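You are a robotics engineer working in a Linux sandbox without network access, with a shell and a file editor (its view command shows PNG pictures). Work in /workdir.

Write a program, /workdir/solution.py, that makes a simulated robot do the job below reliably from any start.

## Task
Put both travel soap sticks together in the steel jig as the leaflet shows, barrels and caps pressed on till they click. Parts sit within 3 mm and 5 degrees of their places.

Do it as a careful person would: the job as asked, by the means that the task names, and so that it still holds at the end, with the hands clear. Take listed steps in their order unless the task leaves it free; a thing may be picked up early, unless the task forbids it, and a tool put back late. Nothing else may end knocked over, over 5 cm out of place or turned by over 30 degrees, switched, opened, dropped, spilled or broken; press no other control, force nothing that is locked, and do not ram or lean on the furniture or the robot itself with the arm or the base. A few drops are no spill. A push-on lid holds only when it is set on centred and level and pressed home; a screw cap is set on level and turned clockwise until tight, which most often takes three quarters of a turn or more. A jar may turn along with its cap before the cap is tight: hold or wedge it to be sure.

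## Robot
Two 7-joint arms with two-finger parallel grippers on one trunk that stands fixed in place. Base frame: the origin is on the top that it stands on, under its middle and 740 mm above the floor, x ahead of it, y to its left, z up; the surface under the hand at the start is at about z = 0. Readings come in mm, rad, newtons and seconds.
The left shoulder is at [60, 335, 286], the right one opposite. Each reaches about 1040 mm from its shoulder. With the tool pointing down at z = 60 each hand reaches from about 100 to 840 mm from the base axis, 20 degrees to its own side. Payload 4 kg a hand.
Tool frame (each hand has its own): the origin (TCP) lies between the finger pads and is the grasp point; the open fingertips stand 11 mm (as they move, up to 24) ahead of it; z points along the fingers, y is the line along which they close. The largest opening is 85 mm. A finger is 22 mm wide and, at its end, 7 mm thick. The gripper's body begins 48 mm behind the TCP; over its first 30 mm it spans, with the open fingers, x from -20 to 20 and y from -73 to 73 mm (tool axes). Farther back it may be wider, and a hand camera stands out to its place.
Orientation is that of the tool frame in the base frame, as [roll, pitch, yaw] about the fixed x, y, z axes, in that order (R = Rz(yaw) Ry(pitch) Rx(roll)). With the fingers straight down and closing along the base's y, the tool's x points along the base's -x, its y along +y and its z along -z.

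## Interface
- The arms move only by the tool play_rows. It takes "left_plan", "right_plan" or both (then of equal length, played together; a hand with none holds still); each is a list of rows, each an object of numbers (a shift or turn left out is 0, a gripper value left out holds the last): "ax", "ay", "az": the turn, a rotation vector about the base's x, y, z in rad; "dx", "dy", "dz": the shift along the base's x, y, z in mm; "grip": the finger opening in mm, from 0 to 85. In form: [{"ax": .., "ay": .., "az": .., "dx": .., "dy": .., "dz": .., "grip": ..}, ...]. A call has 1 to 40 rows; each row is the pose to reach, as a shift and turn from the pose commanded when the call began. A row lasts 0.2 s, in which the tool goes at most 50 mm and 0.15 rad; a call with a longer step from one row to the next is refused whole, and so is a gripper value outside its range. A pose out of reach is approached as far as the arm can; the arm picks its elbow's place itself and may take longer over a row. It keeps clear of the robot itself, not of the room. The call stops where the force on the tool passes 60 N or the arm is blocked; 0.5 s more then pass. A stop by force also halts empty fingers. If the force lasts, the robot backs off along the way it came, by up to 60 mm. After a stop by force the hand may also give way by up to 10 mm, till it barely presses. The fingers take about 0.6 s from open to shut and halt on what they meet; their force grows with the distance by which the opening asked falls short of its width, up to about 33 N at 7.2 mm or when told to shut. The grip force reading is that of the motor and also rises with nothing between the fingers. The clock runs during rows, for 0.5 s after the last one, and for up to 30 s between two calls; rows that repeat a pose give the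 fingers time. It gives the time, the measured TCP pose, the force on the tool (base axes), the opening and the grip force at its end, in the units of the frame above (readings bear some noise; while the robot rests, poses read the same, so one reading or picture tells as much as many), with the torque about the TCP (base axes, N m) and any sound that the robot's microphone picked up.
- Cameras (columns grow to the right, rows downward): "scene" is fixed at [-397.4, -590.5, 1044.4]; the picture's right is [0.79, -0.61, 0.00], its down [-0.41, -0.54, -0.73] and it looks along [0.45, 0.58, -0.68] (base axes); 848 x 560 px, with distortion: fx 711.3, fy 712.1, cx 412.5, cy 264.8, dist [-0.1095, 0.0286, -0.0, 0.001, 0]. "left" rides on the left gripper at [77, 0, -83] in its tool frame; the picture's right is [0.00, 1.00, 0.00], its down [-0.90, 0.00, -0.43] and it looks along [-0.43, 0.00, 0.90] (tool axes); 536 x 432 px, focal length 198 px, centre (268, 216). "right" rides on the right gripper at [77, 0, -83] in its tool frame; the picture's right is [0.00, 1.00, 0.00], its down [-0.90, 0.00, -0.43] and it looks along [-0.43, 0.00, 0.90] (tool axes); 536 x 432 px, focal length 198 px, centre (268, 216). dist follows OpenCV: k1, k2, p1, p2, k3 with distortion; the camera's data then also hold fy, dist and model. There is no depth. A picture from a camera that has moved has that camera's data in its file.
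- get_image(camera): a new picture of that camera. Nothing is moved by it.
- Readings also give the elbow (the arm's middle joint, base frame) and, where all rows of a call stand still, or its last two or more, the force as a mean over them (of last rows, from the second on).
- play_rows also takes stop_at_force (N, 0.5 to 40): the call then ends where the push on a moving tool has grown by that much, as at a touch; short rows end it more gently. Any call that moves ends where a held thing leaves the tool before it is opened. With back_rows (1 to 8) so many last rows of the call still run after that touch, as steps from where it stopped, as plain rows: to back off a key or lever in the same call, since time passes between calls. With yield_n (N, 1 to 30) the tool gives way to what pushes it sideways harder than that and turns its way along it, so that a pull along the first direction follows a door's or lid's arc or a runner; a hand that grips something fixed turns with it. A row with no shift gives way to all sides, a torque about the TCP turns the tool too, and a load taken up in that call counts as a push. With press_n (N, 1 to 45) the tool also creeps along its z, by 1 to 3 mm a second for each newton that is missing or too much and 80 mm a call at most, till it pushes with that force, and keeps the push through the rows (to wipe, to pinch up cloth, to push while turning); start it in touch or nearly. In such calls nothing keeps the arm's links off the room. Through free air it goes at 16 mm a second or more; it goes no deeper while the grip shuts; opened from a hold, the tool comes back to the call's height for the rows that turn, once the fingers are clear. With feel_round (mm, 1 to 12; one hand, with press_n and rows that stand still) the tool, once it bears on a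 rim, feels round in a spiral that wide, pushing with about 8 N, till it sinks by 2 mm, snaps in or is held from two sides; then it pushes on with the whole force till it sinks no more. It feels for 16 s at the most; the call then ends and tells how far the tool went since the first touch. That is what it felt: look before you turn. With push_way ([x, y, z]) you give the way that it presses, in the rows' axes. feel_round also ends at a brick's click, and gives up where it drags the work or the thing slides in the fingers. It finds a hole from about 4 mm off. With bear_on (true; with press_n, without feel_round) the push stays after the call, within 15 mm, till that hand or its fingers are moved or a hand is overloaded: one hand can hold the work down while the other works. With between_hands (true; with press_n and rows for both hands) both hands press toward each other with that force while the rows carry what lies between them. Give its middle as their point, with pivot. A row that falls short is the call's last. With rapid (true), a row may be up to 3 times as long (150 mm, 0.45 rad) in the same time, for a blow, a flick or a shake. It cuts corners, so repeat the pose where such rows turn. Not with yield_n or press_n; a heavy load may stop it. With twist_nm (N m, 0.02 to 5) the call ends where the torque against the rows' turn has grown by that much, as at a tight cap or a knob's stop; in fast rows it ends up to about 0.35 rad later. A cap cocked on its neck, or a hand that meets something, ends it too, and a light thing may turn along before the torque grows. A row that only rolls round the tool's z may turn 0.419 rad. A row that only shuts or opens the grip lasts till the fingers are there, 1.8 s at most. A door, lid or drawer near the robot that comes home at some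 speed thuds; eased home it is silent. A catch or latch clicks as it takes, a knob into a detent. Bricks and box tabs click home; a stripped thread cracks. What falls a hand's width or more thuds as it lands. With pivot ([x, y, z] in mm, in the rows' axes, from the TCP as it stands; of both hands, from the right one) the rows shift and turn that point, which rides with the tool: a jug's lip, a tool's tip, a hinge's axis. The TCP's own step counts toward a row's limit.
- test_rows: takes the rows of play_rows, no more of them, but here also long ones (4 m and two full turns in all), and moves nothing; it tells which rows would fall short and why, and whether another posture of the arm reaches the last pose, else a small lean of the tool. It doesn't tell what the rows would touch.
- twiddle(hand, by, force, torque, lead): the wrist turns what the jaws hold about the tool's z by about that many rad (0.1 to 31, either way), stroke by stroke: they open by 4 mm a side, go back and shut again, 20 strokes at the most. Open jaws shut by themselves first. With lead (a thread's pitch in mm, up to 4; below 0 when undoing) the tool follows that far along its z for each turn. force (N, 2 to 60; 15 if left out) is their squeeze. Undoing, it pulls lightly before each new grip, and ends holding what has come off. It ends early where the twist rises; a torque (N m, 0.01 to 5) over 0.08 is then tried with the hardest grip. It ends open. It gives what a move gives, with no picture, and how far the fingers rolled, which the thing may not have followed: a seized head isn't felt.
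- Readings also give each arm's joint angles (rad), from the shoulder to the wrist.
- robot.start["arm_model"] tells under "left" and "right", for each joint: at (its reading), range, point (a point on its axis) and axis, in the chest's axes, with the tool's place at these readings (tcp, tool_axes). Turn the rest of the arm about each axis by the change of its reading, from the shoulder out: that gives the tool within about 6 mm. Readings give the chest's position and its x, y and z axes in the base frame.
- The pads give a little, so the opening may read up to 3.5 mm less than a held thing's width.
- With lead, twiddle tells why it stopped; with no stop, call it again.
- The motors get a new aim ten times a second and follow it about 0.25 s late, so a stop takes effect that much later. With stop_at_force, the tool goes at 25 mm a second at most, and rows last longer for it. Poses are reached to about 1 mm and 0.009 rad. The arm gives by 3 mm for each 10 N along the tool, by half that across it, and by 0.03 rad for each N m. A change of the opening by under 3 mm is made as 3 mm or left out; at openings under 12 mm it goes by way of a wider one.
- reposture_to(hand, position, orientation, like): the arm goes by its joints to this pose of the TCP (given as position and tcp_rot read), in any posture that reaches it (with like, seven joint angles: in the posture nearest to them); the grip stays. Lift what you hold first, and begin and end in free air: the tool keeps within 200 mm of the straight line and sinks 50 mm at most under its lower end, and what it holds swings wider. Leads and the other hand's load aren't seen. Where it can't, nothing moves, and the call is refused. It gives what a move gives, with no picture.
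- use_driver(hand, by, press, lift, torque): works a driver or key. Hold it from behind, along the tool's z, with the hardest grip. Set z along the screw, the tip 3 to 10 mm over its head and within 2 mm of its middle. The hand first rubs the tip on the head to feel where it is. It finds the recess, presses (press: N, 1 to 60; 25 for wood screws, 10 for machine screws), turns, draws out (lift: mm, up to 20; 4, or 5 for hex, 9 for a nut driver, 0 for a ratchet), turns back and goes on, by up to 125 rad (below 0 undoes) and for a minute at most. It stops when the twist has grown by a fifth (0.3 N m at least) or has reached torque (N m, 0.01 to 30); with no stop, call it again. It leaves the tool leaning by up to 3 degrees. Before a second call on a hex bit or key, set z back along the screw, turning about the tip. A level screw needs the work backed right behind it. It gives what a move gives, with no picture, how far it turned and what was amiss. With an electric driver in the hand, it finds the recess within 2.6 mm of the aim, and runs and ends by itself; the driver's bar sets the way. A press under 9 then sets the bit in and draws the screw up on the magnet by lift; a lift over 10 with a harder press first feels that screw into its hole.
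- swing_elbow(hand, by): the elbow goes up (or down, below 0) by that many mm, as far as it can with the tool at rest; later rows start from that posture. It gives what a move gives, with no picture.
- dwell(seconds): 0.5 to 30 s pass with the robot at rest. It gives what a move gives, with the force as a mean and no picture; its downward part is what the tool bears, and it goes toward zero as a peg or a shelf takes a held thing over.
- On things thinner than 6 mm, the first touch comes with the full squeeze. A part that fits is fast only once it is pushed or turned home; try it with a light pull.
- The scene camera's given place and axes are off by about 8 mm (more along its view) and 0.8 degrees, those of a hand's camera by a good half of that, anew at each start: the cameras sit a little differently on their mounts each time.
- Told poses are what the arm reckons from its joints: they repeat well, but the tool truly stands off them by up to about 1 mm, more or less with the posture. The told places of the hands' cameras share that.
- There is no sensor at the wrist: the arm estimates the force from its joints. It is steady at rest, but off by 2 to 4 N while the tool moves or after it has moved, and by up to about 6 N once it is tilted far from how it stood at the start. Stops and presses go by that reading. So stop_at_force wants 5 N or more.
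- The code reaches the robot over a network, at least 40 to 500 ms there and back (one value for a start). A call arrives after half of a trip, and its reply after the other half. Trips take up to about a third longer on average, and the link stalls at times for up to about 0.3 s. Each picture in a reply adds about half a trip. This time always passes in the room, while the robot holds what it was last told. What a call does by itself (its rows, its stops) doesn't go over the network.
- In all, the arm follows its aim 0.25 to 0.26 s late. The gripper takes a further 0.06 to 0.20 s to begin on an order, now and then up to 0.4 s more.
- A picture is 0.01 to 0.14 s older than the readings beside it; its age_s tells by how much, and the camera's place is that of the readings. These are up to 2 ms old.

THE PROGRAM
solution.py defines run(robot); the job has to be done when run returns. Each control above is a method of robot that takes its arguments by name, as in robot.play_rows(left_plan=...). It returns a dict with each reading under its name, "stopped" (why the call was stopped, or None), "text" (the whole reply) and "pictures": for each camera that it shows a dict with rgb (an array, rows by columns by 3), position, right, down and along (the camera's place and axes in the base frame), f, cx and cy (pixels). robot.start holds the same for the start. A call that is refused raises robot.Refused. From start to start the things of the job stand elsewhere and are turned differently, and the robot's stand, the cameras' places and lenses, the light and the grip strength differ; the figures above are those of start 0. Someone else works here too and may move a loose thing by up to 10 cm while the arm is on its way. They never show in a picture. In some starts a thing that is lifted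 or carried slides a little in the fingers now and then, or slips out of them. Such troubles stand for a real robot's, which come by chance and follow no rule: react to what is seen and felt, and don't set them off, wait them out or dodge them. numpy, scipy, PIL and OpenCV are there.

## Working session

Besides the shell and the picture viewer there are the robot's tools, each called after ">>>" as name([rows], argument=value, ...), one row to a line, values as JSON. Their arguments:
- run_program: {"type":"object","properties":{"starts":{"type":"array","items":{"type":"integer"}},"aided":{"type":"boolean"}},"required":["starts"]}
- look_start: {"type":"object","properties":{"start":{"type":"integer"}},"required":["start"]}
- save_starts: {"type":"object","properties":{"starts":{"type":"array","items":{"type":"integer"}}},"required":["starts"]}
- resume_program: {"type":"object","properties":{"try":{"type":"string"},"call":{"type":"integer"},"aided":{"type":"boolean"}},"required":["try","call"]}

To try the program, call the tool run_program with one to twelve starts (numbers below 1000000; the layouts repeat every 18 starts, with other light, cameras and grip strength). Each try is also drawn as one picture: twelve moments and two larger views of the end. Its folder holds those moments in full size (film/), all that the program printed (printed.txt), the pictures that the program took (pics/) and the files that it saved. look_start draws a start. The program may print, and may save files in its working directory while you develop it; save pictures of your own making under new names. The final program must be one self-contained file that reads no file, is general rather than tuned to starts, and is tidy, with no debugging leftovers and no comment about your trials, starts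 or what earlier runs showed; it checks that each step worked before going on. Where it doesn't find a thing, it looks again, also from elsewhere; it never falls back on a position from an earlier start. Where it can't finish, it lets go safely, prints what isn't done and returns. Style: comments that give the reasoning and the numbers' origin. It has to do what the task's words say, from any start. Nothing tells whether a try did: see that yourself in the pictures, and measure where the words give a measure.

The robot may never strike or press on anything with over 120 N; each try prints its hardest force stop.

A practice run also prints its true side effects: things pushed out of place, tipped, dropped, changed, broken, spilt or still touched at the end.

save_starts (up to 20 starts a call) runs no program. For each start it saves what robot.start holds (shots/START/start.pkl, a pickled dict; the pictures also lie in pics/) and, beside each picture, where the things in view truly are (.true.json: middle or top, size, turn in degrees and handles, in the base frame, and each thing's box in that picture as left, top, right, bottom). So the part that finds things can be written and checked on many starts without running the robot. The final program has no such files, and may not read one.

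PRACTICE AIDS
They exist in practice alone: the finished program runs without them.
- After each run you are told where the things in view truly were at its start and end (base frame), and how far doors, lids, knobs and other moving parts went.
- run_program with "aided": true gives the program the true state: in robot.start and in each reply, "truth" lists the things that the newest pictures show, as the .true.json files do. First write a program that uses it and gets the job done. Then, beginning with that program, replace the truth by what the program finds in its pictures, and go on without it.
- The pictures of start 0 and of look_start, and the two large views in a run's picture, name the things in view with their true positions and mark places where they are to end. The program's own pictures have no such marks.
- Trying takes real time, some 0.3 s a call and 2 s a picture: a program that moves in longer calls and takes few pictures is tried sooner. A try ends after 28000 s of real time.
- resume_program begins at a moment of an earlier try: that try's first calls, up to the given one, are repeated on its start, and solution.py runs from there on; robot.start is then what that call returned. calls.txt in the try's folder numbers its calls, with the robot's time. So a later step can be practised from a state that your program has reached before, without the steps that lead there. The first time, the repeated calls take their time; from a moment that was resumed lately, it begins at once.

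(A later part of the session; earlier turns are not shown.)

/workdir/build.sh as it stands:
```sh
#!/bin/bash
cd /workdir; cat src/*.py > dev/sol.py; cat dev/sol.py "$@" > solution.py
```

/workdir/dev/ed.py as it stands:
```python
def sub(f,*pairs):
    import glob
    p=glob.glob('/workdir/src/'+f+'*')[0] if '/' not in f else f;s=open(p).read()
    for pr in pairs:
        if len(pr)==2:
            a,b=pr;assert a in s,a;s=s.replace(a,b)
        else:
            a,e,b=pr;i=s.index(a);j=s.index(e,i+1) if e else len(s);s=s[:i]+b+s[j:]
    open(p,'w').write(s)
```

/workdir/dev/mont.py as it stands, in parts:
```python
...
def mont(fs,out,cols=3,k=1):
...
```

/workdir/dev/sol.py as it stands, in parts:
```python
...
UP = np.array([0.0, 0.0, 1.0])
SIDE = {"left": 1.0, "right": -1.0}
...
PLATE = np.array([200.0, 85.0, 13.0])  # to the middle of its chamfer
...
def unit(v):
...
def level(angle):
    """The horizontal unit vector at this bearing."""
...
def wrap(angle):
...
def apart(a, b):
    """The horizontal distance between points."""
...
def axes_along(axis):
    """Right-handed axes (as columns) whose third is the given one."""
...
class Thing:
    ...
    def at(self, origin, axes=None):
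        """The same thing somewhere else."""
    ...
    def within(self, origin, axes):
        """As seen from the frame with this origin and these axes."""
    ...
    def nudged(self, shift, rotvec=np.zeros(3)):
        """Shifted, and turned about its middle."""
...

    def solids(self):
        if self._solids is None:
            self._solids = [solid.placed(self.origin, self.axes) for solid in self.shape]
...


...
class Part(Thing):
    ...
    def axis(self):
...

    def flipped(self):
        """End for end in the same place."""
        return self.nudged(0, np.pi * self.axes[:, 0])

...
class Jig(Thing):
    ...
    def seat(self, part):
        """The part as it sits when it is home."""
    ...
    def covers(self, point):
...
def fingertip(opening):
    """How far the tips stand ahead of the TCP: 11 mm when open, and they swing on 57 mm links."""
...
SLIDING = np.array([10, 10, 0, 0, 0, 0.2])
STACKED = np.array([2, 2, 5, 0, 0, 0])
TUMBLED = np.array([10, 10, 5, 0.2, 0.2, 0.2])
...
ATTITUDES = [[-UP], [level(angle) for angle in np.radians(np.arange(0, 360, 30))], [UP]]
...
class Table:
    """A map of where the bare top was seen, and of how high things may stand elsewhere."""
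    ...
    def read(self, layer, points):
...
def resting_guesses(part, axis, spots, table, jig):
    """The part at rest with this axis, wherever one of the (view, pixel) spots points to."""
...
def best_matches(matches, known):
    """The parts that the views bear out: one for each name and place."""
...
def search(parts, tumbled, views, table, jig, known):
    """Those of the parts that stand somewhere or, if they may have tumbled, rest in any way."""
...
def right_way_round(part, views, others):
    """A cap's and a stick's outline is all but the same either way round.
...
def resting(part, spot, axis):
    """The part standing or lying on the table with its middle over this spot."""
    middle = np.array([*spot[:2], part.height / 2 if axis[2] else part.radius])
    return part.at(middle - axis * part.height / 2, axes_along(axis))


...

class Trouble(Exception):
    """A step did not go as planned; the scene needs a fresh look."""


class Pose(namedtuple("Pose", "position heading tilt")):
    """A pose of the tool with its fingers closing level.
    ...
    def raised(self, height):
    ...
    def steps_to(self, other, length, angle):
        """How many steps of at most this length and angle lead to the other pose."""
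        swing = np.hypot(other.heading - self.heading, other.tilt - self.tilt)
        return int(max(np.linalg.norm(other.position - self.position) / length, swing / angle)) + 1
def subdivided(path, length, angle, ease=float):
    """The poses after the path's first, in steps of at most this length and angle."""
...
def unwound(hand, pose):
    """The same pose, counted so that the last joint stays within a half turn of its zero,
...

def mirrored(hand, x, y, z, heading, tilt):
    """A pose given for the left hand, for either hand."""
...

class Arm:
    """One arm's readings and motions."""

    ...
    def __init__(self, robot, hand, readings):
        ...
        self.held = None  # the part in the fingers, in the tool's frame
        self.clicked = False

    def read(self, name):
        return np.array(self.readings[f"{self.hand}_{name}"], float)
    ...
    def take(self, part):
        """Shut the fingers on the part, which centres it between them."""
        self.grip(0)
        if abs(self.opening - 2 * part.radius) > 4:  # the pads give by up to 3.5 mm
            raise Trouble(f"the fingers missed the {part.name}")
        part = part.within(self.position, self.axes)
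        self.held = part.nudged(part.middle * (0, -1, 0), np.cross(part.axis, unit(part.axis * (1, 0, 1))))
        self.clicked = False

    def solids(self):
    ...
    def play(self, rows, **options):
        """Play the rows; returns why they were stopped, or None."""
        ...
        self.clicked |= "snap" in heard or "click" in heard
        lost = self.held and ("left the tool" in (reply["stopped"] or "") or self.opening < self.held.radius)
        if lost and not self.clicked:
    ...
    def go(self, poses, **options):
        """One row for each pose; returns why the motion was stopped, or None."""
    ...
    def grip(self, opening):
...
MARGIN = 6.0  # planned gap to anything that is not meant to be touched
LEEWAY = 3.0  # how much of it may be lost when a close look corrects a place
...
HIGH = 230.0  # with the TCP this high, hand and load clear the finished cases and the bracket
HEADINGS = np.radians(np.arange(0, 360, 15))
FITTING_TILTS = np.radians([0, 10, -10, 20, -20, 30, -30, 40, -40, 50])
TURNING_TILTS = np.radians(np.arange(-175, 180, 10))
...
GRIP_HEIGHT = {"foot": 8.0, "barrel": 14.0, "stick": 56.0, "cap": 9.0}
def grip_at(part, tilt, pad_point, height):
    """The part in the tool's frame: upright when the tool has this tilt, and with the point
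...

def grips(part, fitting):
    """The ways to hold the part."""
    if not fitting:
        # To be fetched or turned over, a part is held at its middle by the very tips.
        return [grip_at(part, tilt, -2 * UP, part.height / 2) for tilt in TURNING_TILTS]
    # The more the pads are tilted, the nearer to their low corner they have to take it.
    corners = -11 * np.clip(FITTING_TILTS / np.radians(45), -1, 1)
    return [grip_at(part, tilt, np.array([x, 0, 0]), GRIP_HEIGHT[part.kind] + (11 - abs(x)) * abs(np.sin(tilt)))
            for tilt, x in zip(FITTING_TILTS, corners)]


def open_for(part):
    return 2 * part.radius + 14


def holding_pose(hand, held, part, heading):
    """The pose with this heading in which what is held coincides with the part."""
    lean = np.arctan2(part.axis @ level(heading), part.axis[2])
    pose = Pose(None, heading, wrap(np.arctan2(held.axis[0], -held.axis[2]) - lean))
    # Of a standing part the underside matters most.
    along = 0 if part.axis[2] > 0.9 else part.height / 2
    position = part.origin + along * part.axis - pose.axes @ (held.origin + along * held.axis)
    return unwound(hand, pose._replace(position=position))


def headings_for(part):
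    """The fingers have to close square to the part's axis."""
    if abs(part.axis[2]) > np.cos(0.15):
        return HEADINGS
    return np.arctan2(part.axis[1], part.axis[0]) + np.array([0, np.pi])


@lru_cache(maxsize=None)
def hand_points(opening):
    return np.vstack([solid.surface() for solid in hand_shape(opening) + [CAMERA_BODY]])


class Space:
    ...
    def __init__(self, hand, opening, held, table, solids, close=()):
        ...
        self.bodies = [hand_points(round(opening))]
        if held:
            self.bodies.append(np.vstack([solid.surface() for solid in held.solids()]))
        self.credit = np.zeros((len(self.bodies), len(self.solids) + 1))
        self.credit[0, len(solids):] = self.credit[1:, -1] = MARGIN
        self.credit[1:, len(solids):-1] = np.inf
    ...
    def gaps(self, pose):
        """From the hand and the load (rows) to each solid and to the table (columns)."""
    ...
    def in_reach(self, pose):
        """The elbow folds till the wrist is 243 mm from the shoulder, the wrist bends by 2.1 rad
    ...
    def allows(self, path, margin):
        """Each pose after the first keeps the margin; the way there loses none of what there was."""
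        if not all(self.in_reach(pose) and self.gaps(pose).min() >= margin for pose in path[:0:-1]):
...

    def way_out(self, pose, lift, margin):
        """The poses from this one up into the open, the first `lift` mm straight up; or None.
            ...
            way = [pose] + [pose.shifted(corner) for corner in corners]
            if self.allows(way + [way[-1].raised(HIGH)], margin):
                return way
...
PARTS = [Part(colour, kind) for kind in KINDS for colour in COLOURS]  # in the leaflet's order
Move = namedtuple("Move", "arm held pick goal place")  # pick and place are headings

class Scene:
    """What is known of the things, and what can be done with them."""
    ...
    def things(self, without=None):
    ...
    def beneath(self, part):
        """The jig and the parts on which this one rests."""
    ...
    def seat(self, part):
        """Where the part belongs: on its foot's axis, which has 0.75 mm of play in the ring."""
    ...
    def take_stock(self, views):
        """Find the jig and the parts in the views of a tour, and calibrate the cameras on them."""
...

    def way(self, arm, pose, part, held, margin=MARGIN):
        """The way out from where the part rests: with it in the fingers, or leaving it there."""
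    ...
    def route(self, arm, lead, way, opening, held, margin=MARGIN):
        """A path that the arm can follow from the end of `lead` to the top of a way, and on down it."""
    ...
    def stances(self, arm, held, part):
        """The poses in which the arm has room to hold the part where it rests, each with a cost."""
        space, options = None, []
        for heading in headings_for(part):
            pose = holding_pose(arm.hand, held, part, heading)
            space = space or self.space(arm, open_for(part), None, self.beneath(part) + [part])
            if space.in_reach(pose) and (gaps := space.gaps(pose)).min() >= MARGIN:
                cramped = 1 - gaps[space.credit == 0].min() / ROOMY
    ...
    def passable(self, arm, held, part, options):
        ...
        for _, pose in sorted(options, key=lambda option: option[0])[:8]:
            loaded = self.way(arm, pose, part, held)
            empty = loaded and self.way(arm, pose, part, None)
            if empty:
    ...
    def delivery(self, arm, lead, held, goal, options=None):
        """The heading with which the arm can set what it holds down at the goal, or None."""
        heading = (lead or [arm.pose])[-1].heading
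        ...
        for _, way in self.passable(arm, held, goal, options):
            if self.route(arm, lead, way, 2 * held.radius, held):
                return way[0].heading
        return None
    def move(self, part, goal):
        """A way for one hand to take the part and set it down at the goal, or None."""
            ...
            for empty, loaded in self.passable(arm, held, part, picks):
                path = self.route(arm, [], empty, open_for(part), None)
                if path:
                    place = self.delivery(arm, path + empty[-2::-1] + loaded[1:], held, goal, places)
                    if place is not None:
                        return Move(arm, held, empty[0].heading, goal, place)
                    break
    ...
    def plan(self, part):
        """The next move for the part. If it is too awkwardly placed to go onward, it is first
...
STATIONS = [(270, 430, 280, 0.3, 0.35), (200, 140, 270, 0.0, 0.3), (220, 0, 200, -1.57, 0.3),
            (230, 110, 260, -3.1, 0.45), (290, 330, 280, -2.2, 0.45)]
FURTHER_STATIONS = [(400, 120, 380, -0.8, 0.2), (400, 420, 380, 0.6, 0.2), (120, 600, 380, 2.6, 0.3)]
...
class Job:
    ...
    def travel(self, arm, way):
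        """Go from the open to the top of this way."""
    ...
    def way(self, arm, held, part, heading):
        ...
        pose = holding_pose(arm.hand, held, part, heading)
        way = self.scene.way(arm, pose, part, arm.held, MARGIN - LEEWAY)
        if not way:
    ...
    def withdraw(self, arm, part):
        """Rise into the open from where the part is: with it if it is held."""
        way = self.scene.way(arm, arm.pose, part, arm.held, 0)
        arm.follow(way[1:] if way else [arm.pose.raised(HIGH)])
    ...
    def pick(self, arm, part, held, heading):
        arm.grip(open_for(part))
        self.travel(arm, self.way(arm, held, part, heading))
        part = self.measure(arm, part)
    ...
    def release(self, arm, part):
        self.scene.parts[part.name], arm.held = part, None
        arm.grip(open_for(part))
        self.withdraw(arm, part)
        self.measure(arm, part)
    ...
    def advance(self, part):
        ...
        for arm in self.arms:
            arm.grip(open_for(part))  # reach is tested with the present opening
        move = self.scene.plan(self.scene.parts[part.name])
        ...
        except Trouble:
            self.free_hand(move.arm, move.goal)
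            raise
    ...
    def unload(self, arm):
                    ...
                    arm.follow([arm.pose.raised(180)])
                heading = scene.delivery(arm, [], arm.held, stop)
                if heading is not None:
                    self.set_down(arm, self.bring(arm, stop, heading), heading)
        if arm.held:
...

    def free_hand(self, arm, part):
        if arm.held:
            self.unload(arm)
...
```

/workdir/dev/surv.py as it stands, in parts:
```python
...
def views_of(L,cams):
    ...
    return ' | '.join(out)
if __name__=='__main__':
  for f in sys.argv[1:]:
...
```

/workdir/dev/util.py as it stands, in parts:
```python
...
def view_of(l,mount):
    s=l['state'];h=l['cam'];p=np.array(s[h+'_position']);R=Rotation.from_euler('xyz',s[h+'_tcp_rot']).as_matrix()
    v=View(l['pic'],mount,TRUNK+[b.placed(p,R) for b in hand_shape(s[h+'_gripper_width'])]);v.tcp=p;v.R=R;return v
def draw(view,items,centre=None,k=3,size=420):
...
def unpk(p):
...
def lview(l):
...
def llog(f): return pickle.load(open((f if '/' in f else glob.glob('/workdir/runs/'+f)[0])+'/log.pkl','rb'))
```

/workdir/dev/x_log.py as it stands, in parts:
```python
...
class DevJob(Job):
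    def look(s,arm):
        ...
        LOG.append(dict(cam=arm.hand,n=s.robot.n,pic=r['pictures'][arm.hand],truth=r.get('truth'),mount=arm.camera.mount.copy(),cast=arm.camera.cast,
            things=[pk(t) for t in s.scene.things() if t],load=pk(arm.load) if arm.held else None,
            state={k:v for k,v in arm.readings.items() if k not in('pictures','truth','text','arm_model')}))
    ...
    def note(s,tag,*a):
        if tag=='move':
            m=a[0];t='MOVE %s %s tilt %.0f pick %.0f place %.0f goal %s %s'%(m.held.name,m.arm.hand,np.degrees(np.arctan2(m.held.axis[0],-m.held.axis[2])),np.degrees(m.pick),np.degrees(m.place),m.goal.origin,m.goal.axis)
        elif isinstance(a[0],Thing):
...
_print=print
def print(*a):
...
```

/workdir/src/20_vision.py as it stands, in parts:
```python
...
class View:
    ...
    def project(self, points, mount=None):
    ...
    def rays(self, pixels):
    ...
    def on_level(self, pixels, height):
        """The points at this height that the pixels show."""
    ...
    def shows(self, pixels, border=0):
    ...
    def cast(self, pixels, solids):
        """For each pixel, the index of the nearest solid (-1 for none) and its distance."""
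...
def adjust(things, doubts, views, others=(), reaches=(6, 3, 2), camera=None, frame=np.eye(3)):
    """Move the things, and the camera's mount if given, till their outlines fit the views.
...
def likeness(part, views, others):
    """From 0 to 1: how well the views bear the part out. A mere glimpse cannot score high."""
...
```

View /workdir/v.png

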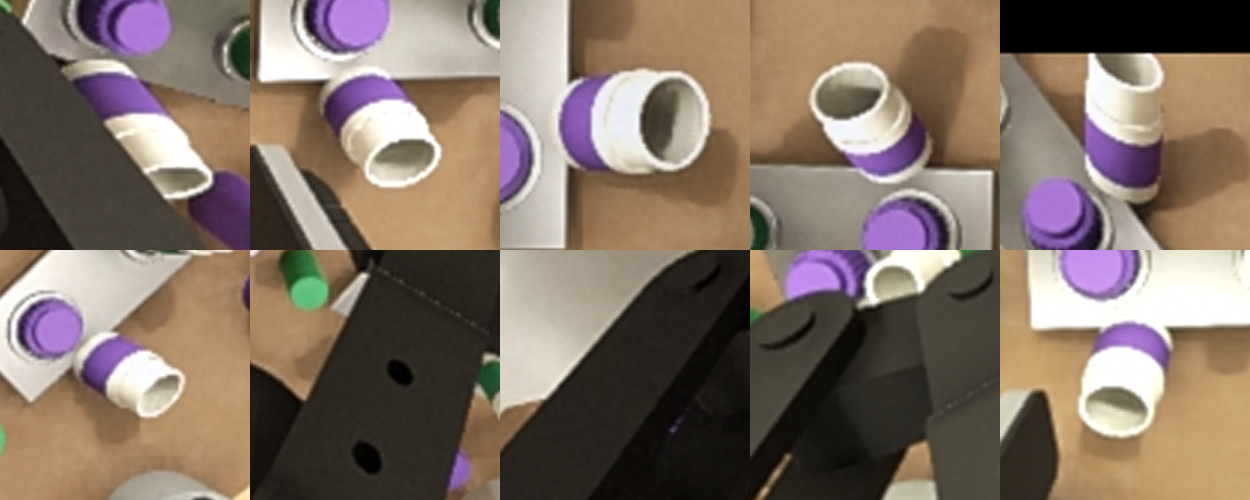

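```bash
cd /workdir && export OMP_NUM_THREADS=1 OPENBLAS_NUM_THREADS=1 && cat > /tmp/e.py <<'EOF'
import sys;sys.path.insert(0,'dev')
from ed import sub
sub('30',('''FOUND = 0.62''','''# Its axis when it leans on something.
LEANING = [np.sin(lean) * axis + np.cos(lean) * UP
           for lean in np.radians([22, 45, 68, 112, 135, 158]) for axis in ATTITUDES[1]]
FOUND = 0.62'''),
('''    lying = abs(axis[2]) < 0.5
    above = part.radius if lying else along if axis[2] > 0 else part.height - along
    # Of a standing barrel's label only the near side shows.
    behind = 0.8 * part.radius if part.kind == "barrel" and not lying else 0
''','''    above = part.radius * np.hypot(*axis[:2]) + max(along * axis[2], (along - part.height) * axis[2])
'''),
('''        place = view.on_level(pixel, above + PLATE[2])
        if not jig.covers(place):
            place = view.on_level(pixel, above)
        place += behind * unit((place - view.eye) * (1, 1, 0))
''','''        # Of a barrel's label only the near side shows.
        ray = view.rays(pixel)
        behind = 0.8 * part.radius * (part.kind == "barrel") * unit(ray - ray @ axis * axis)
        place = view.on_level(pixel, above - behind[2] + PLATE[2]) + behind
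        if not jig.covers(place):
            place = view.on_level(pixel, above - behind[2]) + behind
'''),
('''    others, matches = [jig] + known, []
''','def right_way_round','''    others, matches = [jig] + known, []

    def likeliest(part, axes):
        guesses = ranked(Match(likeness(guess, views, others), guess) for axis in axes
                         for guess in resting_guesses(part, axis, spots[part.colour], table, jig))
        return [guess for score, guess in guesses[:min(2 + len(axes), 7)] if score > 0.2]

    for part in parts:
        own = [match(guess, SLIDING, views, others, 0.02 * (guess.axis[2] < 1))
               for axes in (ATTITUDES if tumbled else ATTITUDES[-1:]) for guess in likeliest(part, axes)]
        if tumbled:
            # A part may also have dropped onto its stack, or lean on something.
            own += [match(jig.seat(part).nudged(proud * UP), STACKED, views, others) for proud in (0, 8, 18)]
            guesses = [fitted for _, fitted in ranked(own)[:3]]
            if ranked(own)[0].score < 0.75:
                guesses += likeliest(part, LEANING)
            guesses = [adjust([guess], [TUMBLED], views, others, (8, 5))[0][0] for guess in guesses]
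            own += [match(guess, TUMBLED, views, others, 0.08) for guess in guesses]
        matches += own
    return best_matches(matches, known)


'''))
EOF
python3 /tmp/e.py; ./build.sh dev/x_log.py
cat > dev/resurv.py <<'EOF'
# replays every later survey of the given runs offline and lists the parts that are not plainly standing, or are missed
from surv import *
def surveys(L):
    st=[mirrored(h,*s).position for h in SIDE for s in STATIONS+FURTHER_STATIONS]
    idx=[i for i,l in enumerate(L) if not l['load'] and min(np.linalg.norm(np.array(l['state'][l['cam']+'_position'])-p) for p in st)<6]
    G=[]
    for i in idx:
        if G and G[-1][-1]==i-1 and not (L[i]['cam']=='left' and L[i-1]['cam']=='right'):G[-1].append(i)
        else:G.append([i])
    return G
def state_at(L,G,k):
    l=L[G[k][0]];arms=[Arm(None,h,dict(L[G[k][-1]]['state'])) for h in SIDE];S=Scene(arms)
    for a in arms:
        m=next(L[i] for i in G[k] if L[i]['cam']==a.hand);a.camera.mount=m['mount'].copy();a.camera.cast=m['cast']
    cams={a.hand:a.camera for a in arms};S.table=Table(views_of([L[i] for i in G[0]],cams)[0])
    S.parts={p[0]:unpk(p) for p in l['things']};S.jig=S.parts.pop('jig')
    S.home=set(l['home']) if 'home' in l else {n for n,p in S.parts.items() if np.linalg.norm(p.origin-S.jig.seat(p).origin)<3}
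    V,TT=views_of([L[i] for i in G[k]],cams);return S,V,TT
def odd(S,V,TT):
    out=[]
    for p in PARTS:
        q,T=S.parts.get(p.name),TT.get(p.name);n=p.colour[0]+p.kind[0]
        if not q: out.append('%s MISSING %s'%(n,T and (T['centre'],T.get('tilt'))));continue
        if not T: continue
        e=np.linalg.norm(q.middle-T['centre']);lean=np.degrees(np.arccos(np.clip(q.axis[2],-1,1)));t=T.get('tilt',0)
        bad=e>4 or (abs(lean-t)>8 and not(p.kind=='stick' and abs(180-lean-t)<8))
        if bad or t>3: out.append('%s %se%.0f %d/%d s%.2f'%(n,'WRONG '*int(bad),e,lean,t,match(q,SLIDING,V,S.things(q)).score))
    return ', '.join(out)
if __name__=='__main__':
  for f in sys.argv[1:]:
    L=llog(f);G=surveys(L);out=[];last=None
    for k in range(1,len(G)):
        S,V,TT=state_at(L,G,k);key=str(sorted((n,np.round(np.array(t['centre'])/5).tolist()) for n,t in TT.items() if n!='leaflet'))
        if key==last: continue
        last=key;t0=time.time();S.take_stock(V);o=odd(S,V,TT)
        if o:out.append('#%d(%ds) %s'%(k,time.time()-t0,o))
    if out:print(f[5:].replace('_start',':'),' | '.join(out),flush=True)
EOF
sed -i "s/things=\[pk(t) for t in s.scene.things() if t\],/things=[pk(t) for t in s.scene.things() if t],home=list(s.scene.home),/" dev/x_log.py
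ls -d runs/026* runs/01[5-9]* | xargs -P2 -n4 python3 dev/resurv.py
```

```text
016:14 #1(9s) gb e2 90/90 s0.84 | #2(22s) gb e2 90/90 s0.88
017:21 #3(13s) gb e2 90/90 s0.92
017:22 #1(13s) gs MISSING ([198.0, -102.0, 72.0], 0)
016:20 #2(152s) pf MISSING ([250.0, 39.0, 12.0], 0), pb MISSING ([250.0, 39.0, 47.0], 0)
018:28 #3(9s) pb e1 90/90 s0.90
018:34 #1(10s) gb e1 90/90 s0.92
017:38 #2(99s) gf WRONG e4 0/0 s0.68, pf MISSING ([153.0, 17.0, 26.0], 0), gc e4 90/90 s0.87 | #3(24s) gc e2 90/90 s0.88
018:22 #2(7s) gf WRONG e5 0/0 s0.35, pf WRONG e4 0/0 s0.37
019:37 #4(7s) gc e1 180/180 s0.81 | #5(14s) gc e1 90/90 s0.92
026:1035 #2(10s) pb e1 90/90 s0.87
026:1019 #2(30s) gf WRONG e4 0/0 s0.45, pb e1 24/25 s0.83
```

```bash
cd /workdir && cat > /tmp/e.py <<'EOF'
import sys;sys.path.insert(0,'dev')
from ed import sub
sub('60',('''        self.parts = {part.name: right_way_round(part, views, self.things(part)) for part in found}
''','''        self.parts = {part.name: jig.seat(part) if part.name in self.home
                      else right_way_round(part, views, self.things(part)) for part in found}
'''))
EOF
python3 /tmp/e.py; cat > dev/x_drop.py <<'EOF'


# stress test: lets go of carried parts on the way to the jig
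_rng=None
class DropJob(DevJob):
    dropped=set()
    def bring(s,arm,goal,heading):
        global _rng
        _rng=_rng or np.random.default_rng(int(s.robot.start['pictures']['left']['rgb'].sum()))
        if s.scene.jig.covers(goal.origin) and goal.name not in s.dropped and _rng.random()<0.5:
            s.dropped.add(goal.name)
            way=s.way(arm,arm.held,goal,heading)
            path=s.scene.route(arm,[],way,arm.opening,arm.held,MARGIN-LEEWAY)
            if path:
                poses=subdivided([arm.pose]+path,18,0.075,lambda s:s*s*(3-2*s))+subdivided(way[:0:-1],15,0.05)
                near=[i for i,p in enumerate(poses) if apart(p.position,goal.origin)<150]
                i=max(_rng.choice(near)-1,0)
                if i>30: arm.go(poses[:i-20]);poses=poses[i-20:];i=20
                rows=arm.rows(poses[:i+4]);rows[i]['grip']=float(arm.opening+8)
                arm.held=None;arm.play(rows)
                raise Trouble('drop '+goal.colour[0]+goal.kind[0])
        return _Job.bring(s,arm,goal,heading)
Job=DropJob
def print(*a):
    t=' '.join(map(str,a));TXT.append('!! '+t)
    if 'Setback' not in t:_print(t[:400] if 'Both' not in t else 'OK')
EOF
./build.sh dev/x_log.py dev/x_drop.py
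```

```text
(no output)
```

>>> run_program(starts=[1000,1001,1002,1003,1004,1005,1006,1008], aided=true)

```text
start 1000: the program ran to its end; ended at 778 s after 366 calls; force stops 0; side effects: none; picture: runs/027_start1000/film.png
truly, at the start (base frame, mm): steel jig middle [330.0, -20.0, 10.0], turned 88.0 degrees; purple case foot middle [87.0, 29.0, 12.0], turned -12.0 degrees; purple soap stick middle [168.0, 130.0, 35.0], turned -78.0 degrees; green case foot middle [259.0, -175.0, 12.0], turned -69.0 degrees; green soap stick middle [202.0, -139.0, 35.0], turned 84.0 degrees; purple case barrel middle [271.0, -322.0, 30.0], turned 26.0 degrees; purple case cap middle [15.0, -190.0, 20.0], turned -156.0 degrees; green case barrel middle [252.0, 158.0, 30.0], turned -112.0 degrees; green case cap middle [179.0, 27.0, 20.0], turned -177.0 degrees; soap stick leaflet middle [500.0, -195.0, 133.0], turned -90.0 degrees
truly, at the end (base frame, mm): steel jig middle [330.0, -20.0, 10.0], turned 88.0 degrees; purple case foot middle [327.0, -72.0, 26.0], turned -3.0 degrees; green case foot middle [332.0, 32.0, 26.0], turned -68.0 degrees; purple case barrel middle [327.0, -72.0, 61.0], turned 49.0 degrees; purple case cap middle [327.0, -72.0, 93.0], turned -112.0 degrees; green case barrel middle [332.0, 32.0, 61.0], turned -111.0 degrees; green case cap middle [332.0, 32.0, 93.0], turned -178.0 degrees
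OK

start 1001: the program ran to its end; ended at 1238 s after 560 calls; force stops 0; side effects: none; picture: runs/027_start1001/film.png
truly, at the start (base frame, mm): steel jig middle [215.0, -92.0, 10.0], turned -89.0 degrees; purple case foot middle [103.0, 50.0, 12.0], turned -2.0 degrees; purple soap stick middle [217.0, 162.0, 35.0], turned 91.0 degrees; green case foot middle [233.0, -386.0, 12.0], turned 28.0 degrees; green soap stick middle [202.0, -280.0, 35.0], turned 39.0 degrees; purple case barrel middle [31.0, -101.0, 30.0], turned 166.0 degrees; purple case cap middle [99.0, -192.0, 20.0], turned -105.0 degrees; green case barrel middle [331.0, -135.0, 30.0], turned -111.0 degrees; green case cap middle [189.0, 57.0, 20.0], turned 89.0 degrees; soap stick leaflet middle [525.0, -91.0, 133.0], turned -88.0 degrees
truly, at the end (base frame, mm): steel jig middle [215.0, -92.0, 10.0], turned -89.0 degrees; purple case foot middle [215.0, -40.0, 26.0], turned -64.0 degrees; purple soap stick middle [217.0, 162.0, 35.0], turned 91.0 degrees; green case foot middle [215.0, -143.0, 26.0], turned 30.0 degrees; green soap stick middle [202.0, -280.0, 35.0], turned 39.0 degrees; purple case barrel middle [106.0, -145.0, 23.0], turned 54.0 degrees; purple case cap middle [98.0, -193.0, 20.0], turned -105.0 degrees; green case barrel middle [216.0, -143.0, 61.0], turned -93.0 degrees; green case cap middle [189.0, 57.0, 20.0], turned 89.0 degrees
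Not done: these parts are not fitted: purple barrel, green stick, purple stick, green cap, purple cap.

start 1002: the program ran to its end; ended at 1474 s after 651 calls; force stops 0; side effects: none; picture: runs/027_start1002/film.png
truly, at the start (base frame, mm): steel jig middle [189.0, -96.0, 10.0], turned 80.0 degrees; purple case foot middle [238.0, 217.0, 12.0], turned 118.0 degrees; purple soap stick middle [204.0, 92.0, 35.0], turned -40.0 degrees; green case foot middle [374.0, -204.0, 12.0], turned 87.0 degrees; green soap stick middle [78.0, -49.0, 35.0], turned -170.0 degrees; purple case barrel middle [38.0, 93.0, 30.0], turned -161.0 degrees; purple case cap middle [24.0, -187.0, 20.0], turned 31.0 degrees; green case barrel middle [168.0, 259.0, 30.0], turned 94.0 degrees; green case cap middle [277.0, 140.0, 20.0], turned -68.0 degrees; soap stick leaflet middle [497.0, 118.0, 133.0], turned -95.0 degrees
truly, at the end (base frame, mm): steel jig middle [189.0, -96.0, 10.0], turned 80.0 degrees; purple case foot middle [180.0, -147.0, 26.0], turned 110.0 degrees; purple soap stick middle [-17.0, -132.0, 17.0], turned 27.0 degrees; green case foot middle [199.0, -45.0, 26.0], turned 86.0 degrees; green soap stick middle [199.0, -45.0, 72.0], turned 151.0 degrees; purple case barrel middle [180.0, -147.0, 61.0], turned -158.0 degrees; purple case cap middle [129.0, 159.0, 20.0], turned -148.0 degrees; green case barrel middle [199.0, -45.0, 61.0], turned 92.0 degrees; green case cap middle [277.0, 140.0, 20.0], turned -68.0 degrees
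Not done: these parts are not fitted: purple stick, green cap, purple cap.

start 1003: the program ran to its end; ended at 1477 s after 706 calls; force stops 0; side effects: none; picture: runs/027_start1003/film.png
truly, at the start (base frame, mm): steel jig middle [198.0, 150.0, 10.0], turned -90.0 degrees; purple soap stick middle [183.0, 326.0, 35.0], turned -126.0 degrees; green case foot middle [90.0, 159.0, 12.0], turned 111.0 degrees; green soap stick middle [208.0, -13.0, 35.0], turned -87.0 degrees; purple case barrel middle [369.0, -103.0, 30.0], turned -155.0 degrees; purple case cap middle [71.0, -116.0, 20.0], turned -49.0 degrees; green case barrel middle [252.0, 381.0, 30.0], turned 140.0 degrees; green case cap middle [302.0, 234.0, 20.0], turned 176.0 degrees; soap stick leaflet middle [482.0, 202.0, 133.0], turned -97.0 degrees
truly, at the end (base frame, mm): steel jig middle [198.0, 150.0, 10.0], turned -90.0 degrees; purple case foot middle [198.0, 202.0, 26.0], turned -19.0 degrees; purple soap stick middle [183.0, 326.0, 35.0], turned -126.0 degrees; green case foot middle [197.0, 98.0, 26.0], turned 72.0 degrees; green soap stick middle [208.0, -13.0, 35.0], turned -87.0 degrees; purple case barrel middle [368.0, 197.0, 22.0], turned 178.0 degrees; purple case cap middle [71.0, -116.0, 20.0], turned -49.0 degrees; green case barrel middle [197.0, 98.0, 61.0], turned 126.0 degrees; green case cap middle [330.0, -240.0, 20.0], turned 131.0 degrees
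Not done: these parts are not fitted: purple barrel, green stick, purple stick, green cap, purple cap.

start 1004: the program ran to its end; ended at 794 s after 352 calls; force stops 0; side effects: stick small foot on the floor; picture: runs/027_start1004/film.png
truly, at the start (base frame, mm): steel jig middle [61.0, -180.0, 10.0], turned -178.0 degrees; purple case foot middle [357.0, -38.0, 12.0], turned -146.0 degrees; purple soap stick middle [6.0, 174.0, 35.0], turned -42.0 degrees; green case foot middle [208.0, -105.0, 12.0], turned -64.0 degrees; green soap stick middle [129.0, -260.0, 35.0], turned 159.0 degrees; purple case barrel middle [285.0, -196.0, 30.0], turned -174.0 degrees; purple case cap middle [300.0, -277.0, 20.0], turned 28.0 degrees; green case barrel middle [355.0, -150.0, 30.0], turned 114.0 degrees; soap stick leaflet middle [527.0, -81.0, 133.0], turned -92.0 degrees
truly, at the end (base frame, mm): steel jig middle [61.0, -180.0, 10.0], turned -178.0 degrees; purple case foot middle [357.0, -38.0, 12.0], turned -146.0 degrees; purple soap stick middle [6.0, 174.0, 35.0], turned -42.0 degrees; green case foot middle [-246.0, -219.0, -728.0], turned 124.0 degrees; green soap stick middle [129.0, -260.0, 35.0], turned 159.0 degrees; purple case barrel middle [285.0, -196.0, 30.0], turned -174.0 degrees; purple case cap middle [300.0, -277.0, 20.0], turned 28.0 degrees; green case barrel middle [355.0, -150.0, 30.0], turned 114.0 degrees
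Not done: these parts are not fitted: green foot, purple foot, green barrel, purple barrel, green stick, purple stick, green cap, purple cap.

start 1005: the program ran to its end; ended at 1087 s after 517 calls; force stops 0; side effects: none; picture: runs/027_start1005/film.png
truly, at the start (base frame, mm): steel jig middle [123.0, -71.0, 10.0], turned 96.0 degrees; purple case foot middle [226.0, 100.0, 12.0], turned 154.0 degrees; purple soap stick middle [194.0, 222.0, 35.0], turned 138.0 degrees; green case foot middle [60.0, -218.0, 12.0], turned -93.0 degrees; green soap stick middle [191.0, -213.0, 35.0], turned 138.0 degrees; purple case barrel middle [269.0, -331.0, 30.0], turned -148.0 degrees; purple case cap middle [273.0, -218.0, 20.0], turned -98.0 degrees; green case barrel middle [19.0, -109.0, 30.0], turned -123.0 degrees; green case cap middle [230.0, -21.0, 20.0], turned 95.0 degrees; soap stick leaflet middle [436.0, -113.0, 133.0], turned -89.0 degrees
truly, at the end (base frame, mm): steel jig middle [123.0, -71.0, 10.0], turned 96.0 degrees; purple case foot middle [128.0, -123.0, 26.0], turned 158.0 degrees; green case foot middle [118.0, -20.0, 26.0], turned -149.0 degrees; purple case barrel middle [128.0, -123.0, 61.0], turned -145.0 degrees; purple case cap middle [128.0, -123.0, 93.0], turned -97.0 degrees; green case barrel middle [119.0, -20.0, 61.0], turned -49.0 degrees; green case cap middle [119.0, -20.0, 93.0], turned 126.0 degrees
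OK

start 1006: the program ran to its end; ended at 1173 s after 494 calls; force stops 0; side effects: none; picture: runs/027_start1006/film.png
truly, at the start (base frame, mm): steel jig middle [106.0, 185.0, 10.0], turned 157.0 degrees; purple case foot middle [285.0, 320.0, 12.0], turned 54.0 degrees; purple soap stick middle [317.0, 139.0, 35.0], turned 86.0 degrees; green case foot middle [326.0, 56.0, 12.0], turned -106.0 degrees; green soap stick middle [74.0, -27.0, 35.0], turned 10.0 degrees; purple case barrel middle [131.0, -80.0, 30.0], turned 164.0 degrees; purple case cap middle [364.0, -26.0, 20.0], turned -16.0 degrees; green case barrel middle [352.0, 261.0, 30.0], turned 170.0 degrees; green case cap middle [246.0, 435.0, 20.0], turned -156.0 degrees; soap stick leaflet middle [524.0, 66.0, 133.0], turned -92.0 degrees
truly, at the end (base frame, mm): steel jig middle [106.0, 185.0, 10.0], turned 157.0 degrees; purple case foot middle [154.0, 166.0, 26.0], turned 61.0 degrees; purple soap stick middle [154.0, 166.0, 72.0], turned 87.0 degrees; green case foot middle [58.0, 205.0, 26.0], turned 43.0 degrees; purple case barrel middle [154.0, 166.0, 61.0], turned 73.0 degrees; purple case cap middle [154.0, 166.0, 93.0], turned -17.0 degrees; green case barrel middle [58.0, 205.0, 61.0], turned -161.0 degrees; green case cap middle [58.0, 205.0, 93.0], turned 90.0 degrees
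OK

start 1008: the program ran to its end; ended at 1256 s after 585 calls; force stops 0; side effects: none; picture: runs/027_start1008/film.png
truly, at the start (base frame, mm): steel jig middle [113.0, 115.0, 10.0], turned 0.0 degrees; purple case foot middle [139.0, 427.0, 12.0], turned 64.0 degrees; purple soap stick middle [236.0, 10.0, 35.0], turned -55.0 degrees; green case foot middle [222.0, -121.0, 12.0], turned 158.0 degrees; green soap stick middle [58.0, -131.0, 35.0], turned 19.0 degrees; purple case barrel middle [131.0, 239.0, 30.0], turned -101.0 degrees; purple case cap middle [114.0, 2.0, 20.0], turned -1.0 degrees; green case barrel middle [305.0, 100.0, 30.0], turned 22.0 degrees; green case cap middle [297.0, 373.0, 20.0], turned 24.0 degrees; soap stick leaflet middle [487.0, 82.0, 133.0], turned -93.0 degrees
truly, at the end (base frame, mm): steel jig middle [113.0, 115.0, 10.0], turned 0.0 degrees; purple case foot middle [369.0, 2.0, 22.0], turned 139.0 degrees; purple soap stick middle [236.0, 10.0, 35.0], turned -55.0 degrees; green case foot middle [165.0, 115.0, 26.0], turned 9.0 degrees; green soap stick middle [58.0, -131.0, 35.0], turned 19.0 degrees; purple case barrel middle [131.0, 239.0, 30.0], turned -101.0 degrees; purple case cap middle [114.0, 2.0, 20.0], turned -1.0 degrees; green case barrel middle [305.0, 100.0, 30.0], turned 22.0 degrees; green case cap middle [297.0, 373.0, 20.0], turned 24.0 degrees
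Not done: these parts are not fitted: purple foot, green barrel, purple barrel, green stick, purple stick, green cap, purple cap.
```

```bash
cd /workdir && export OMP_NUM_THREADS=1 OPENBLAS_NUM_THREADS=1 && cat > dev/sb.py <<'EOF'
import sys,re,itertools
for f in sys.argv[1:]:
    o=[]
    for l in open(f+'/notes.txt'):
        m=re.search(r'MOVE (\w)\w+ (\w)\w+ (\w)\w+ tilt (\S+).*goal \[.*? (\S+?) *\] \[(.*)\]',l)
        if m:o.append(m[1]+m[2]+m[3].upper()+m[4]+('' if float(m[5])>13 and m[6].split()[2][0]=='1' else '>'+{'1':'up','0':'side','-':'down'}[m[6].replace('-0','0').split()[2][0]]))
        elif l.startswith('!! Set'):o.append('['+re.sub(r'the (\w)\w+ (foot|barrel|stick|cap)',lambda m:m[1]+m[2][0],l[12:-2])[:60]+']')
    print(f[5:],' '.join(k+('x%d'%n if (n:=len(list(g)))>1 else '') for k,g in itertools.groupby(o)))
EOF
python3 dev/sb.py runs/027*; cat > dev/end.py <<'EOF'
from util import *
ims=[]
for a in sys.argv[1:]:
    r,n=a.split(':');n=n.replace('_',' ');L=llog(r);C=[]
    for l in L[-16:]:
        v=lview(l);T=v.truth.get(n)
        if T:
            c=np.array(T['centre']);px=v.project(c)
            if v.shows(px,40) and v.cast(px[None],v.screens)[0][0]<0:C.append((np.linalg.norm(v.eye-c),draw(v,[],c,2,300)));TT=T
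    p=v.things.get(n);print(a,TT['centre'],TT['tilt'],p and (p.middle,p.axis));C.sort(key=lambda c:c[0]);ims+=[c[1] for c in C[:2]]
mont(ims,'v.png',4)
EOF
python3 dev/end.py 027_start1001:purple_barrel 027_start1002:purple_stick 027_start1003:purple_barrel 027_start1008:purple_foot
```

```text
027_start1000 gfL0 pfR-20 [drop pf] pfR0 gbR0 pbL0 [drop pb] pbR45>up pbL0 gsL0 psR0 gcR0 pcL0
027_start1001 gfL10 pfR-10 [drop pf] pfR0 gbL0 [drop gb] gbL0 pbL0 [drop pb] [no hand can get at pb]x6
027_start1002 gfR0 pfL-10 gbR0 pbR-10 [drop pb] pbL0 gsL0 [drop gs] gsR0 psL0 [ps slipped out of the fingers] psL0 [drop ps] pcL-15>up [no hand can get at ps]x5
027_start1003 gfR0 [gf is no longer where it was] gfR0 [drop gf] gfR0 [gf is the other way round] gfR0 pfR-10 [drop pf] pfR0 gbL-10 pbR0 [drop pb] gcR-5>up [no hand can get at pb]x6
027_start1004 gfL0 [drop gf] [gf was not found]x6
027_start1005 gfL-10 [gf is no longer where it was] gfL-20 [drop gf] gfL145>side gfL-45>up [gf is the other way round] gfL55>up gfR0 pfL0 gbL0 pbL0 gsL0 psR0 [drop ps] psL0 gcL0 pcL0
027_start1006 gfR-10 [drop gf] gfR-10 pfR0 [drop pf] pfR0 gbR-10 pbR0 [drop pb] pbL55>up pbR-10 gsL-25>up gsR-10 psR0 gcL-20 [drop gc] gcR-20 pcR0
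027_start1008 gfR0 [drop gf] gfL-175>down gfL135>side gfL55>up gfL-10 [gf is no longer where it was] gfR0 pfL-30 [drop pf] [no hand can get at pf]x6
027_start1001:purple_barrel [106.0, -145.0, 23.0] 90 (array([ 107.28, -145.24,   22.5 ]), array([ 0.8, -0.6,  0. ]))
027_start1002:purple_stick [-17.0, -132.0, 17.0] 90 (array([ -16.13, -132.67,   17.  ]), array([-0.44,  0.9 ,  0.  ]))
027_start1003:purple_barrel [368.0, 197.0, 22.0] 90 (array([366.66, 195.93,  22.5 ]), array([-0.04, -1.  ,  0.  ]))
027_start1008:purple_foot [369.0, 2.0, 22.0] 90 (array([369.25,   1.51,  22.3 ]), array([-0.66, -0.75,  0.  ]))
```

View /workdir/v.png

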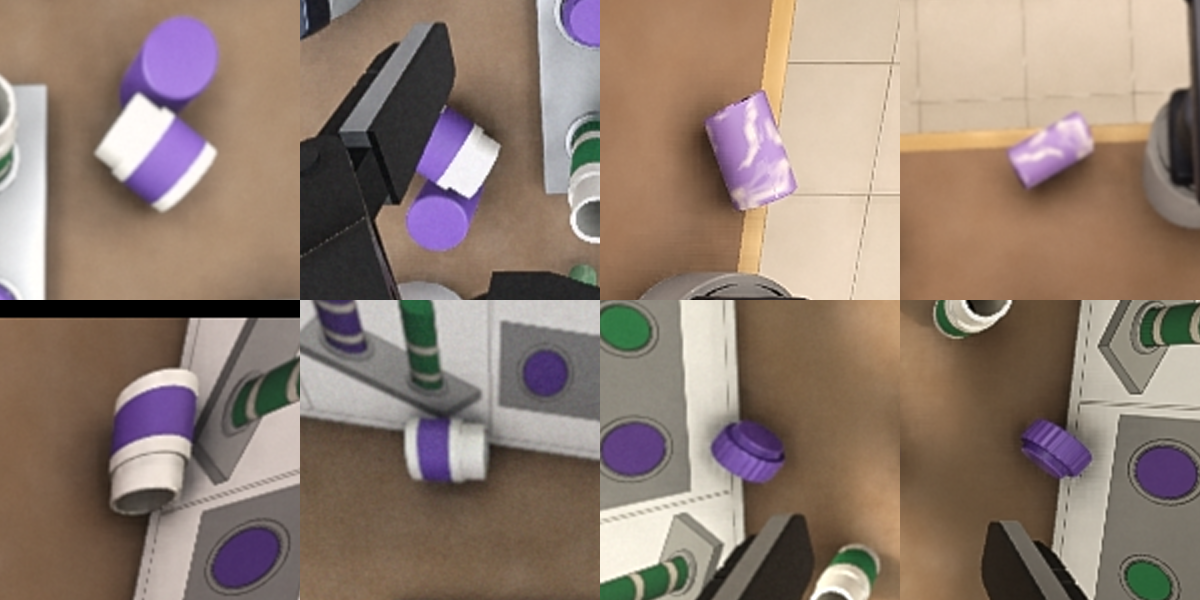

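```bash
cd /workdir && export OMP_NUM_THREADS=1 OPENBLAS_NUM_THREADS=1 && cp -r src /tmp/src_a && cat > /tmp/e.py <<'EOF'
import sys,re;sys.path.insert(0,'dev')
from ed import sub
sub('40',('''class Arm:
''','''def by_the_ends(held):
    """Whether a part, given in the tool's frame, has a finger at each end."""
    return abs(held.axis[1]) > 0.7


def girth(held):
    return held.height if by_the_ends(held) else 2 * held.radius


def open_for(held):
    return girth(held) + 14


class Arm:
'''),
('''        self.grip(0)
        if abs(self.opening''','''        self.clicked = False

    def solids''','''        self.grip(0)
        part = part.within(self.position, self.axes)
        if abs(self.opening - girth(part)) > 4:  # the pads give by up to 3.5 mm
            raise Trouble(f"the fingers missed the {part.name}")
        squared = unit(part.axis * ((0, 1, 0) if by_the_ends(part) else (1, 0, 1)))
        self.held = part.nudged(part.middle * (0, -1, 0), np.cross(part.axis, squared))
'''),
('''which centres it between them."""''','''which centres and squares it between them."""'''),
('self.opening < self.held.radius)','self.opening < girth(self.held) / 2)'))
sub('50',('''def grips(part, fitting):''','@lru_cache','''def grips(part, fitting):
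    """The ways to hold the part."""
    if fitting:
        # The more the pads are tilted, the nearer to their low corner they have to take it.
        corners = -11 * np.clip(FITTING_TILTS / np.radians(45), -1, 1)
        heights = GRIP_HEIGHT[part.kind] + (11 - np.abs(corners)) * np.abs(np.sin(FITTING_TILTS))
        return [grip_at(part, tilt, np.array([x, 0, 0]), height)
                for tilt, x, height in zip(FITTING_TILTS, corners, heights)]
    # To be fetched or turned over, a part is held at its middle by the very tips. If it has
    # rolled against something, only its ends may be free; the pads cover 12 mm of those.
    middle = (fingertip(part.height) + part.radius - 12) * UP
    return ([grip_at(part, tilt, -2 * UP, part.height / 2) for tilt in TURNING_TILTS]
            + [part.centred(middle, level(angle)) for angle in (-np.pi / 2, np.pi / 2)])


def approaches(held, part):
    """The (heading, tilt) pairs with which the tool can take the part as `held` has it."""
    bearing = np.arctan2(part.axis[1], part.axis[0])
    if by_the_ends(held):
        return [(bearing + held.axis[1] * np.pi / 2, tilt) for tilt in FITTING_TILTS if abs(part.axis[2]) < 0.15]
    return [(heading, None) for heading in (HEADINGS if abs(part.axis[2]) > 0.99 else (bearing, bearing + np.pi))]


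def holding_pose(hand, held, part, approach):
    """The pose in which what is held coincides with the part. A tilt left open follows from the grip."""
    heading, tilt = approach
    if tilt is None:
        lean = np.arctan2(part.axis @ level(heading), part.axis[2])
        tilt = wrap(np.arctan2(held.axis[0], -held.axis[2]) - lean)
    pose = Pose(None, heading, tilt)
    # Of a standing part the underside matters most.
    along = 0 if part.axis[2] > 0.9 else part.height / 2
    position = part.origin + along * part.axis - pose.axes @ (held.origin + along * held.axis)
    return unwound(hand, pose._replace(position=position))


'''),
('''        """Each pose after the first keeps''','''    def way_out''','''        """The last pose keeps the margin; the way there loses none of what there was."""
        if not all(map(self.in_reach, path[1:])) or self.gaps(path[-1]).min() < margin:
            return False
        least = np.minimum(self.gaps(path[0]), margin) - 1
        return all(self.in_reach(pose) and np.all(self.gaps(pose) >= least)
                   for pose in path[1:-1] + subdivided(path, 15, 0.05))

'''),
('''            if self.allows(way + [way[-1].raised(HIGH)], margin):''','''            if self.allows(way, margin) and self.allows([way[-1], way[-1].raised(HIGH)], margin):'''))
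# approaches are poses without a position
sub('50',('''def approaches(held, part):''','''    # Of a standing part the underside''','''def approaches(held, part):
    """The tool's orientations in which its fingers close across the part as `held` has it."""
    bearing = np.arctan2(part.axis[1], part.axis[0])
    if by_the_ends(held):
        return [Pose(None, bearing + held.axis[1] * np.pi / 2, tilt)
                for tilt in FITTING_TILTS if abs(part.axis[2]) < 0.15]
    headings = HEADINGS if abs(part.axis[2]) > np.cos(0.15) else (bearing, bearing + np.pi)
    return [Pose(None, heading, 0.0) for heading in headings]


def holding_pose(hand, held, part, pose):
    """The given pose, tilted and shifted so that what is held coincides with the part."""
    if not by_the_ends(held):
        lean = np.arctan2(part.axis @ level(pose.heading), part.axis[2])
        pose = pose._replace(tilt=wrap(np.arctan2(held.axis[0], -held.axis[2]) - lean))
'''))
sub('10',('''    def flipped(self):
''','''    def centred(self, middle, axis):
        return self.at(middle - axis * self.height / 2, axes_along(axis))

    def flipped(self):
'''),('''self.nudged(0, np.pi * self.axes[:, 0])''','self.centred(self.middle, -self.axis)'))
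sub('30',('''    middle = np.array([*spot[:2], part.height / 2 if axis[2] else part.radius])
    return part.at(middle - axis * part.height / 2, axes_along(axis))
''','''    return part.centred(np.array([*spot[:2], part.height / 2 if axis[2] else part.radius]), axis)
'''))
sub('60',('# pick and place are headings','# pick and place are poses of the tool'),
('''    def way(self, arm, pose, part, held, margin=MARGIN):''','''    def way(self, arm, pose, part, opening, held, margin=MARGIN):'''),
('''        if held:
            return self.space(arm, 2 * part.radius, held, close).way_out(pose, lift, margin)
        return self.space(arm, open_for(part), None, close + [part]).way_out(pose, lift, margin)
''','''        return self.space(arm, opening, held, close if held else close + [part]).way_out(pose, lift, margin)
'''),
('''        space, options = None, []
        for heading in headings_for(part):
            pose = holding_pose(arm.hand, held, part, heading)
            space = space or self.space(arm, open_for(part), None, self.beneath(part) + [part])
''','''        space, options = self.space(arm, open_for(held), None, self.beneath(part) + [part]), []
        for approach in approaches(held, part):
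            pose = holding_pose(arm.hand, held, part, approach)
'''),
('self.way(arm, pose, part, held)','self.way(arm, pose, part, girth(held), held)'),
('self.way(arm, pose, part, None)','self.way(arm, pose, part, open_for(held), None)'),
('The heading with which the arm can set','The pose in which the arm can set'),
('2 * held.radius, held):\n                return way[0].heading','girth(held), held):\n                return way[0]'),
('empty, open_for(part), None)','empty, open_for(held), None)'),
('''                    if place is not None:
                        return Move(arm, held, empty[0].heading, goal, place)''','''                    if place:
                        return Move(arm, held, empty[0], goal, place)'''))
p='/workdir/src/70_job.py';s=open(p).read()
s=re.sub(r'(?<=, )heading(?=[),])','approach',s.replace('z, heading, tilt','z, HEAD, tilt')).replace('HEAD,','heading,')
open(p,'w').write(s)
sub('70',('way(arm, pose, part, arm.held,','way(arm, pose, part, arm.opening, arm.held,'),
('way(arm, arm.pose, part, arm.held, 0)','way(arm, arm.pose, part, arm.opening, arm.held, 0)'),
('''        arm.grip(open_for(part))
        self.travel(''','''        arm.grip(open_for(held))
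        self.travel('''),
('''        self.scene.parts[part.name], arm.held = part, None
        arm.grip(open_for(part))
''','''        self.scene.parts[part.name] = part
        arm.let_go()
'''),
('arm.grip(open_for(part))  # reach','arm.grip(2 * part.radius + CLEARANCE)  # reach'),
('self.free_hand(move.arm, move.goal)','self.free_hand(move)'),
('''                heading = scene.delivery(arm, [], arm.held, stop)
                if heading is not None:
''','''                approach = scene.delivery(arm, [], arm.held, stop)
                if approach:
'''),
('''    def free_hand(self, arm, part):
''','''    def free_hand(self, move):
        arm, part = move.arm, move.goal
'''),('        arm.grip(open_for(part))\n        with','        arm.grip(open_for(move.held))\n        with'))
sub('40',('girth(held) + 14','girth(held) + CLEARANCE'),('''class Trouble(''','''CLEARANCE = 14.0  # the fingers come and go this much wider than the part


class Trouble('''),
('''    def solids(self):
''','''    def let_go(self):
        opening, self.held = open_for(self.held), None
        self.grip(opening)

    def solids(self):
'''))
sub('/workdir/dev/x_log.py',('np.degrees(np.arctan2(m.held.axis[0],-m.held.axis[2])),np.degrees(m.pick),np.degrees(m.place)','999 if by_the_ends(m.held) else np.degrees(np.arctan2(m.held.axis[0],-m.held.axis[2])),np.degrees(m.pick.heading),np.degrees(m.place.heading)'))
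EOF
python3 /tmp/e.py; ./build.sh dev/x_log.py dev/x_drop.py; python3 -m pyflakes dev/sol.py; grep -n "heading" src/70_job.py | cut -c1-100
cat > dev/replan.py <<'EOF'
# RUN:name -> re-runs the last survey offline and plans for that part (reach by the model only)
from resurv import *
Arm.can_follow=lambda s,p:True
def rest(S):
    for a in S.arms:
        a.readings[a.hand+'_position']=a.rest.position;a.readings[a.hand+'_tcp_rot']=Rotation.from_matrix(a.rest.axes).as_euler('xyz');a.readings[a.hand+'_elbow']=[120,SIDE[a.hand]*400,695]
def ms(m): return m and '%s %s %s pick %.0f/%.0f -> %s %s'%(m.goal.name,m.arm.hand,'ENDS'*int(by_the_ends(m.held)),np.degrees(m.pick.heading),np.degrees(m.pick.tilt),m.goal.middle,m.goal.axis)
if __name__=='__main__':
  for a in sys.argv[1:]:
    r,n=a.split(':');n=n.replace('_',' ');L=llog(r);G=surveys(L);S,V,TT=state_at(L,G,len(G)-1);S.take_stock(V);rest(S)
    t0=time.time();print(a,ms(S.plan(S.parts[n])) if n in S.parts else 'not found','%.0fs'%(time.time()-t0),flush=True)
EOF
echo 027_start1001:purple_barrel 027_start1002:purple_stick 027_start1003:purple_barrel 027_start1008:purple_foot 026_start1019:purple_barrel | xargs -P2 -n1 python3 dev/replan.py
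```

```text
5:# Poses of the left hand (x, y, z, heading, tilt) from which its camera sees the table ahead,
10:# Doubts for a held part, along the heading, along the closing line and upward.
119:        load, frame = arm.load, turn(arm.pose.heading * UP)
027_start1002:purple_stick None 12s
027_start1003:purple_barrel purple barrel left ENDS pick -182/0 -> [ 190.  -210.    22.5] [1. 0. 0.] 2s
027_start1008:purple_foot purple foot right ENDS pick -41/0 -> [ 250.  -250.    22.3] [1. 0. 0.] 2s
027_start1001:purple_barrel purple cap left  pick 75/-5 -> [330. 250.  20.] [0. 0. 1.] 36s
026_start1019:purple_barrel purple barrel left  pick 1/5 -> [215.52 -41.23  61.  ] [0. 0. 1.] 1s
python3.13: No module named pyflakes
```

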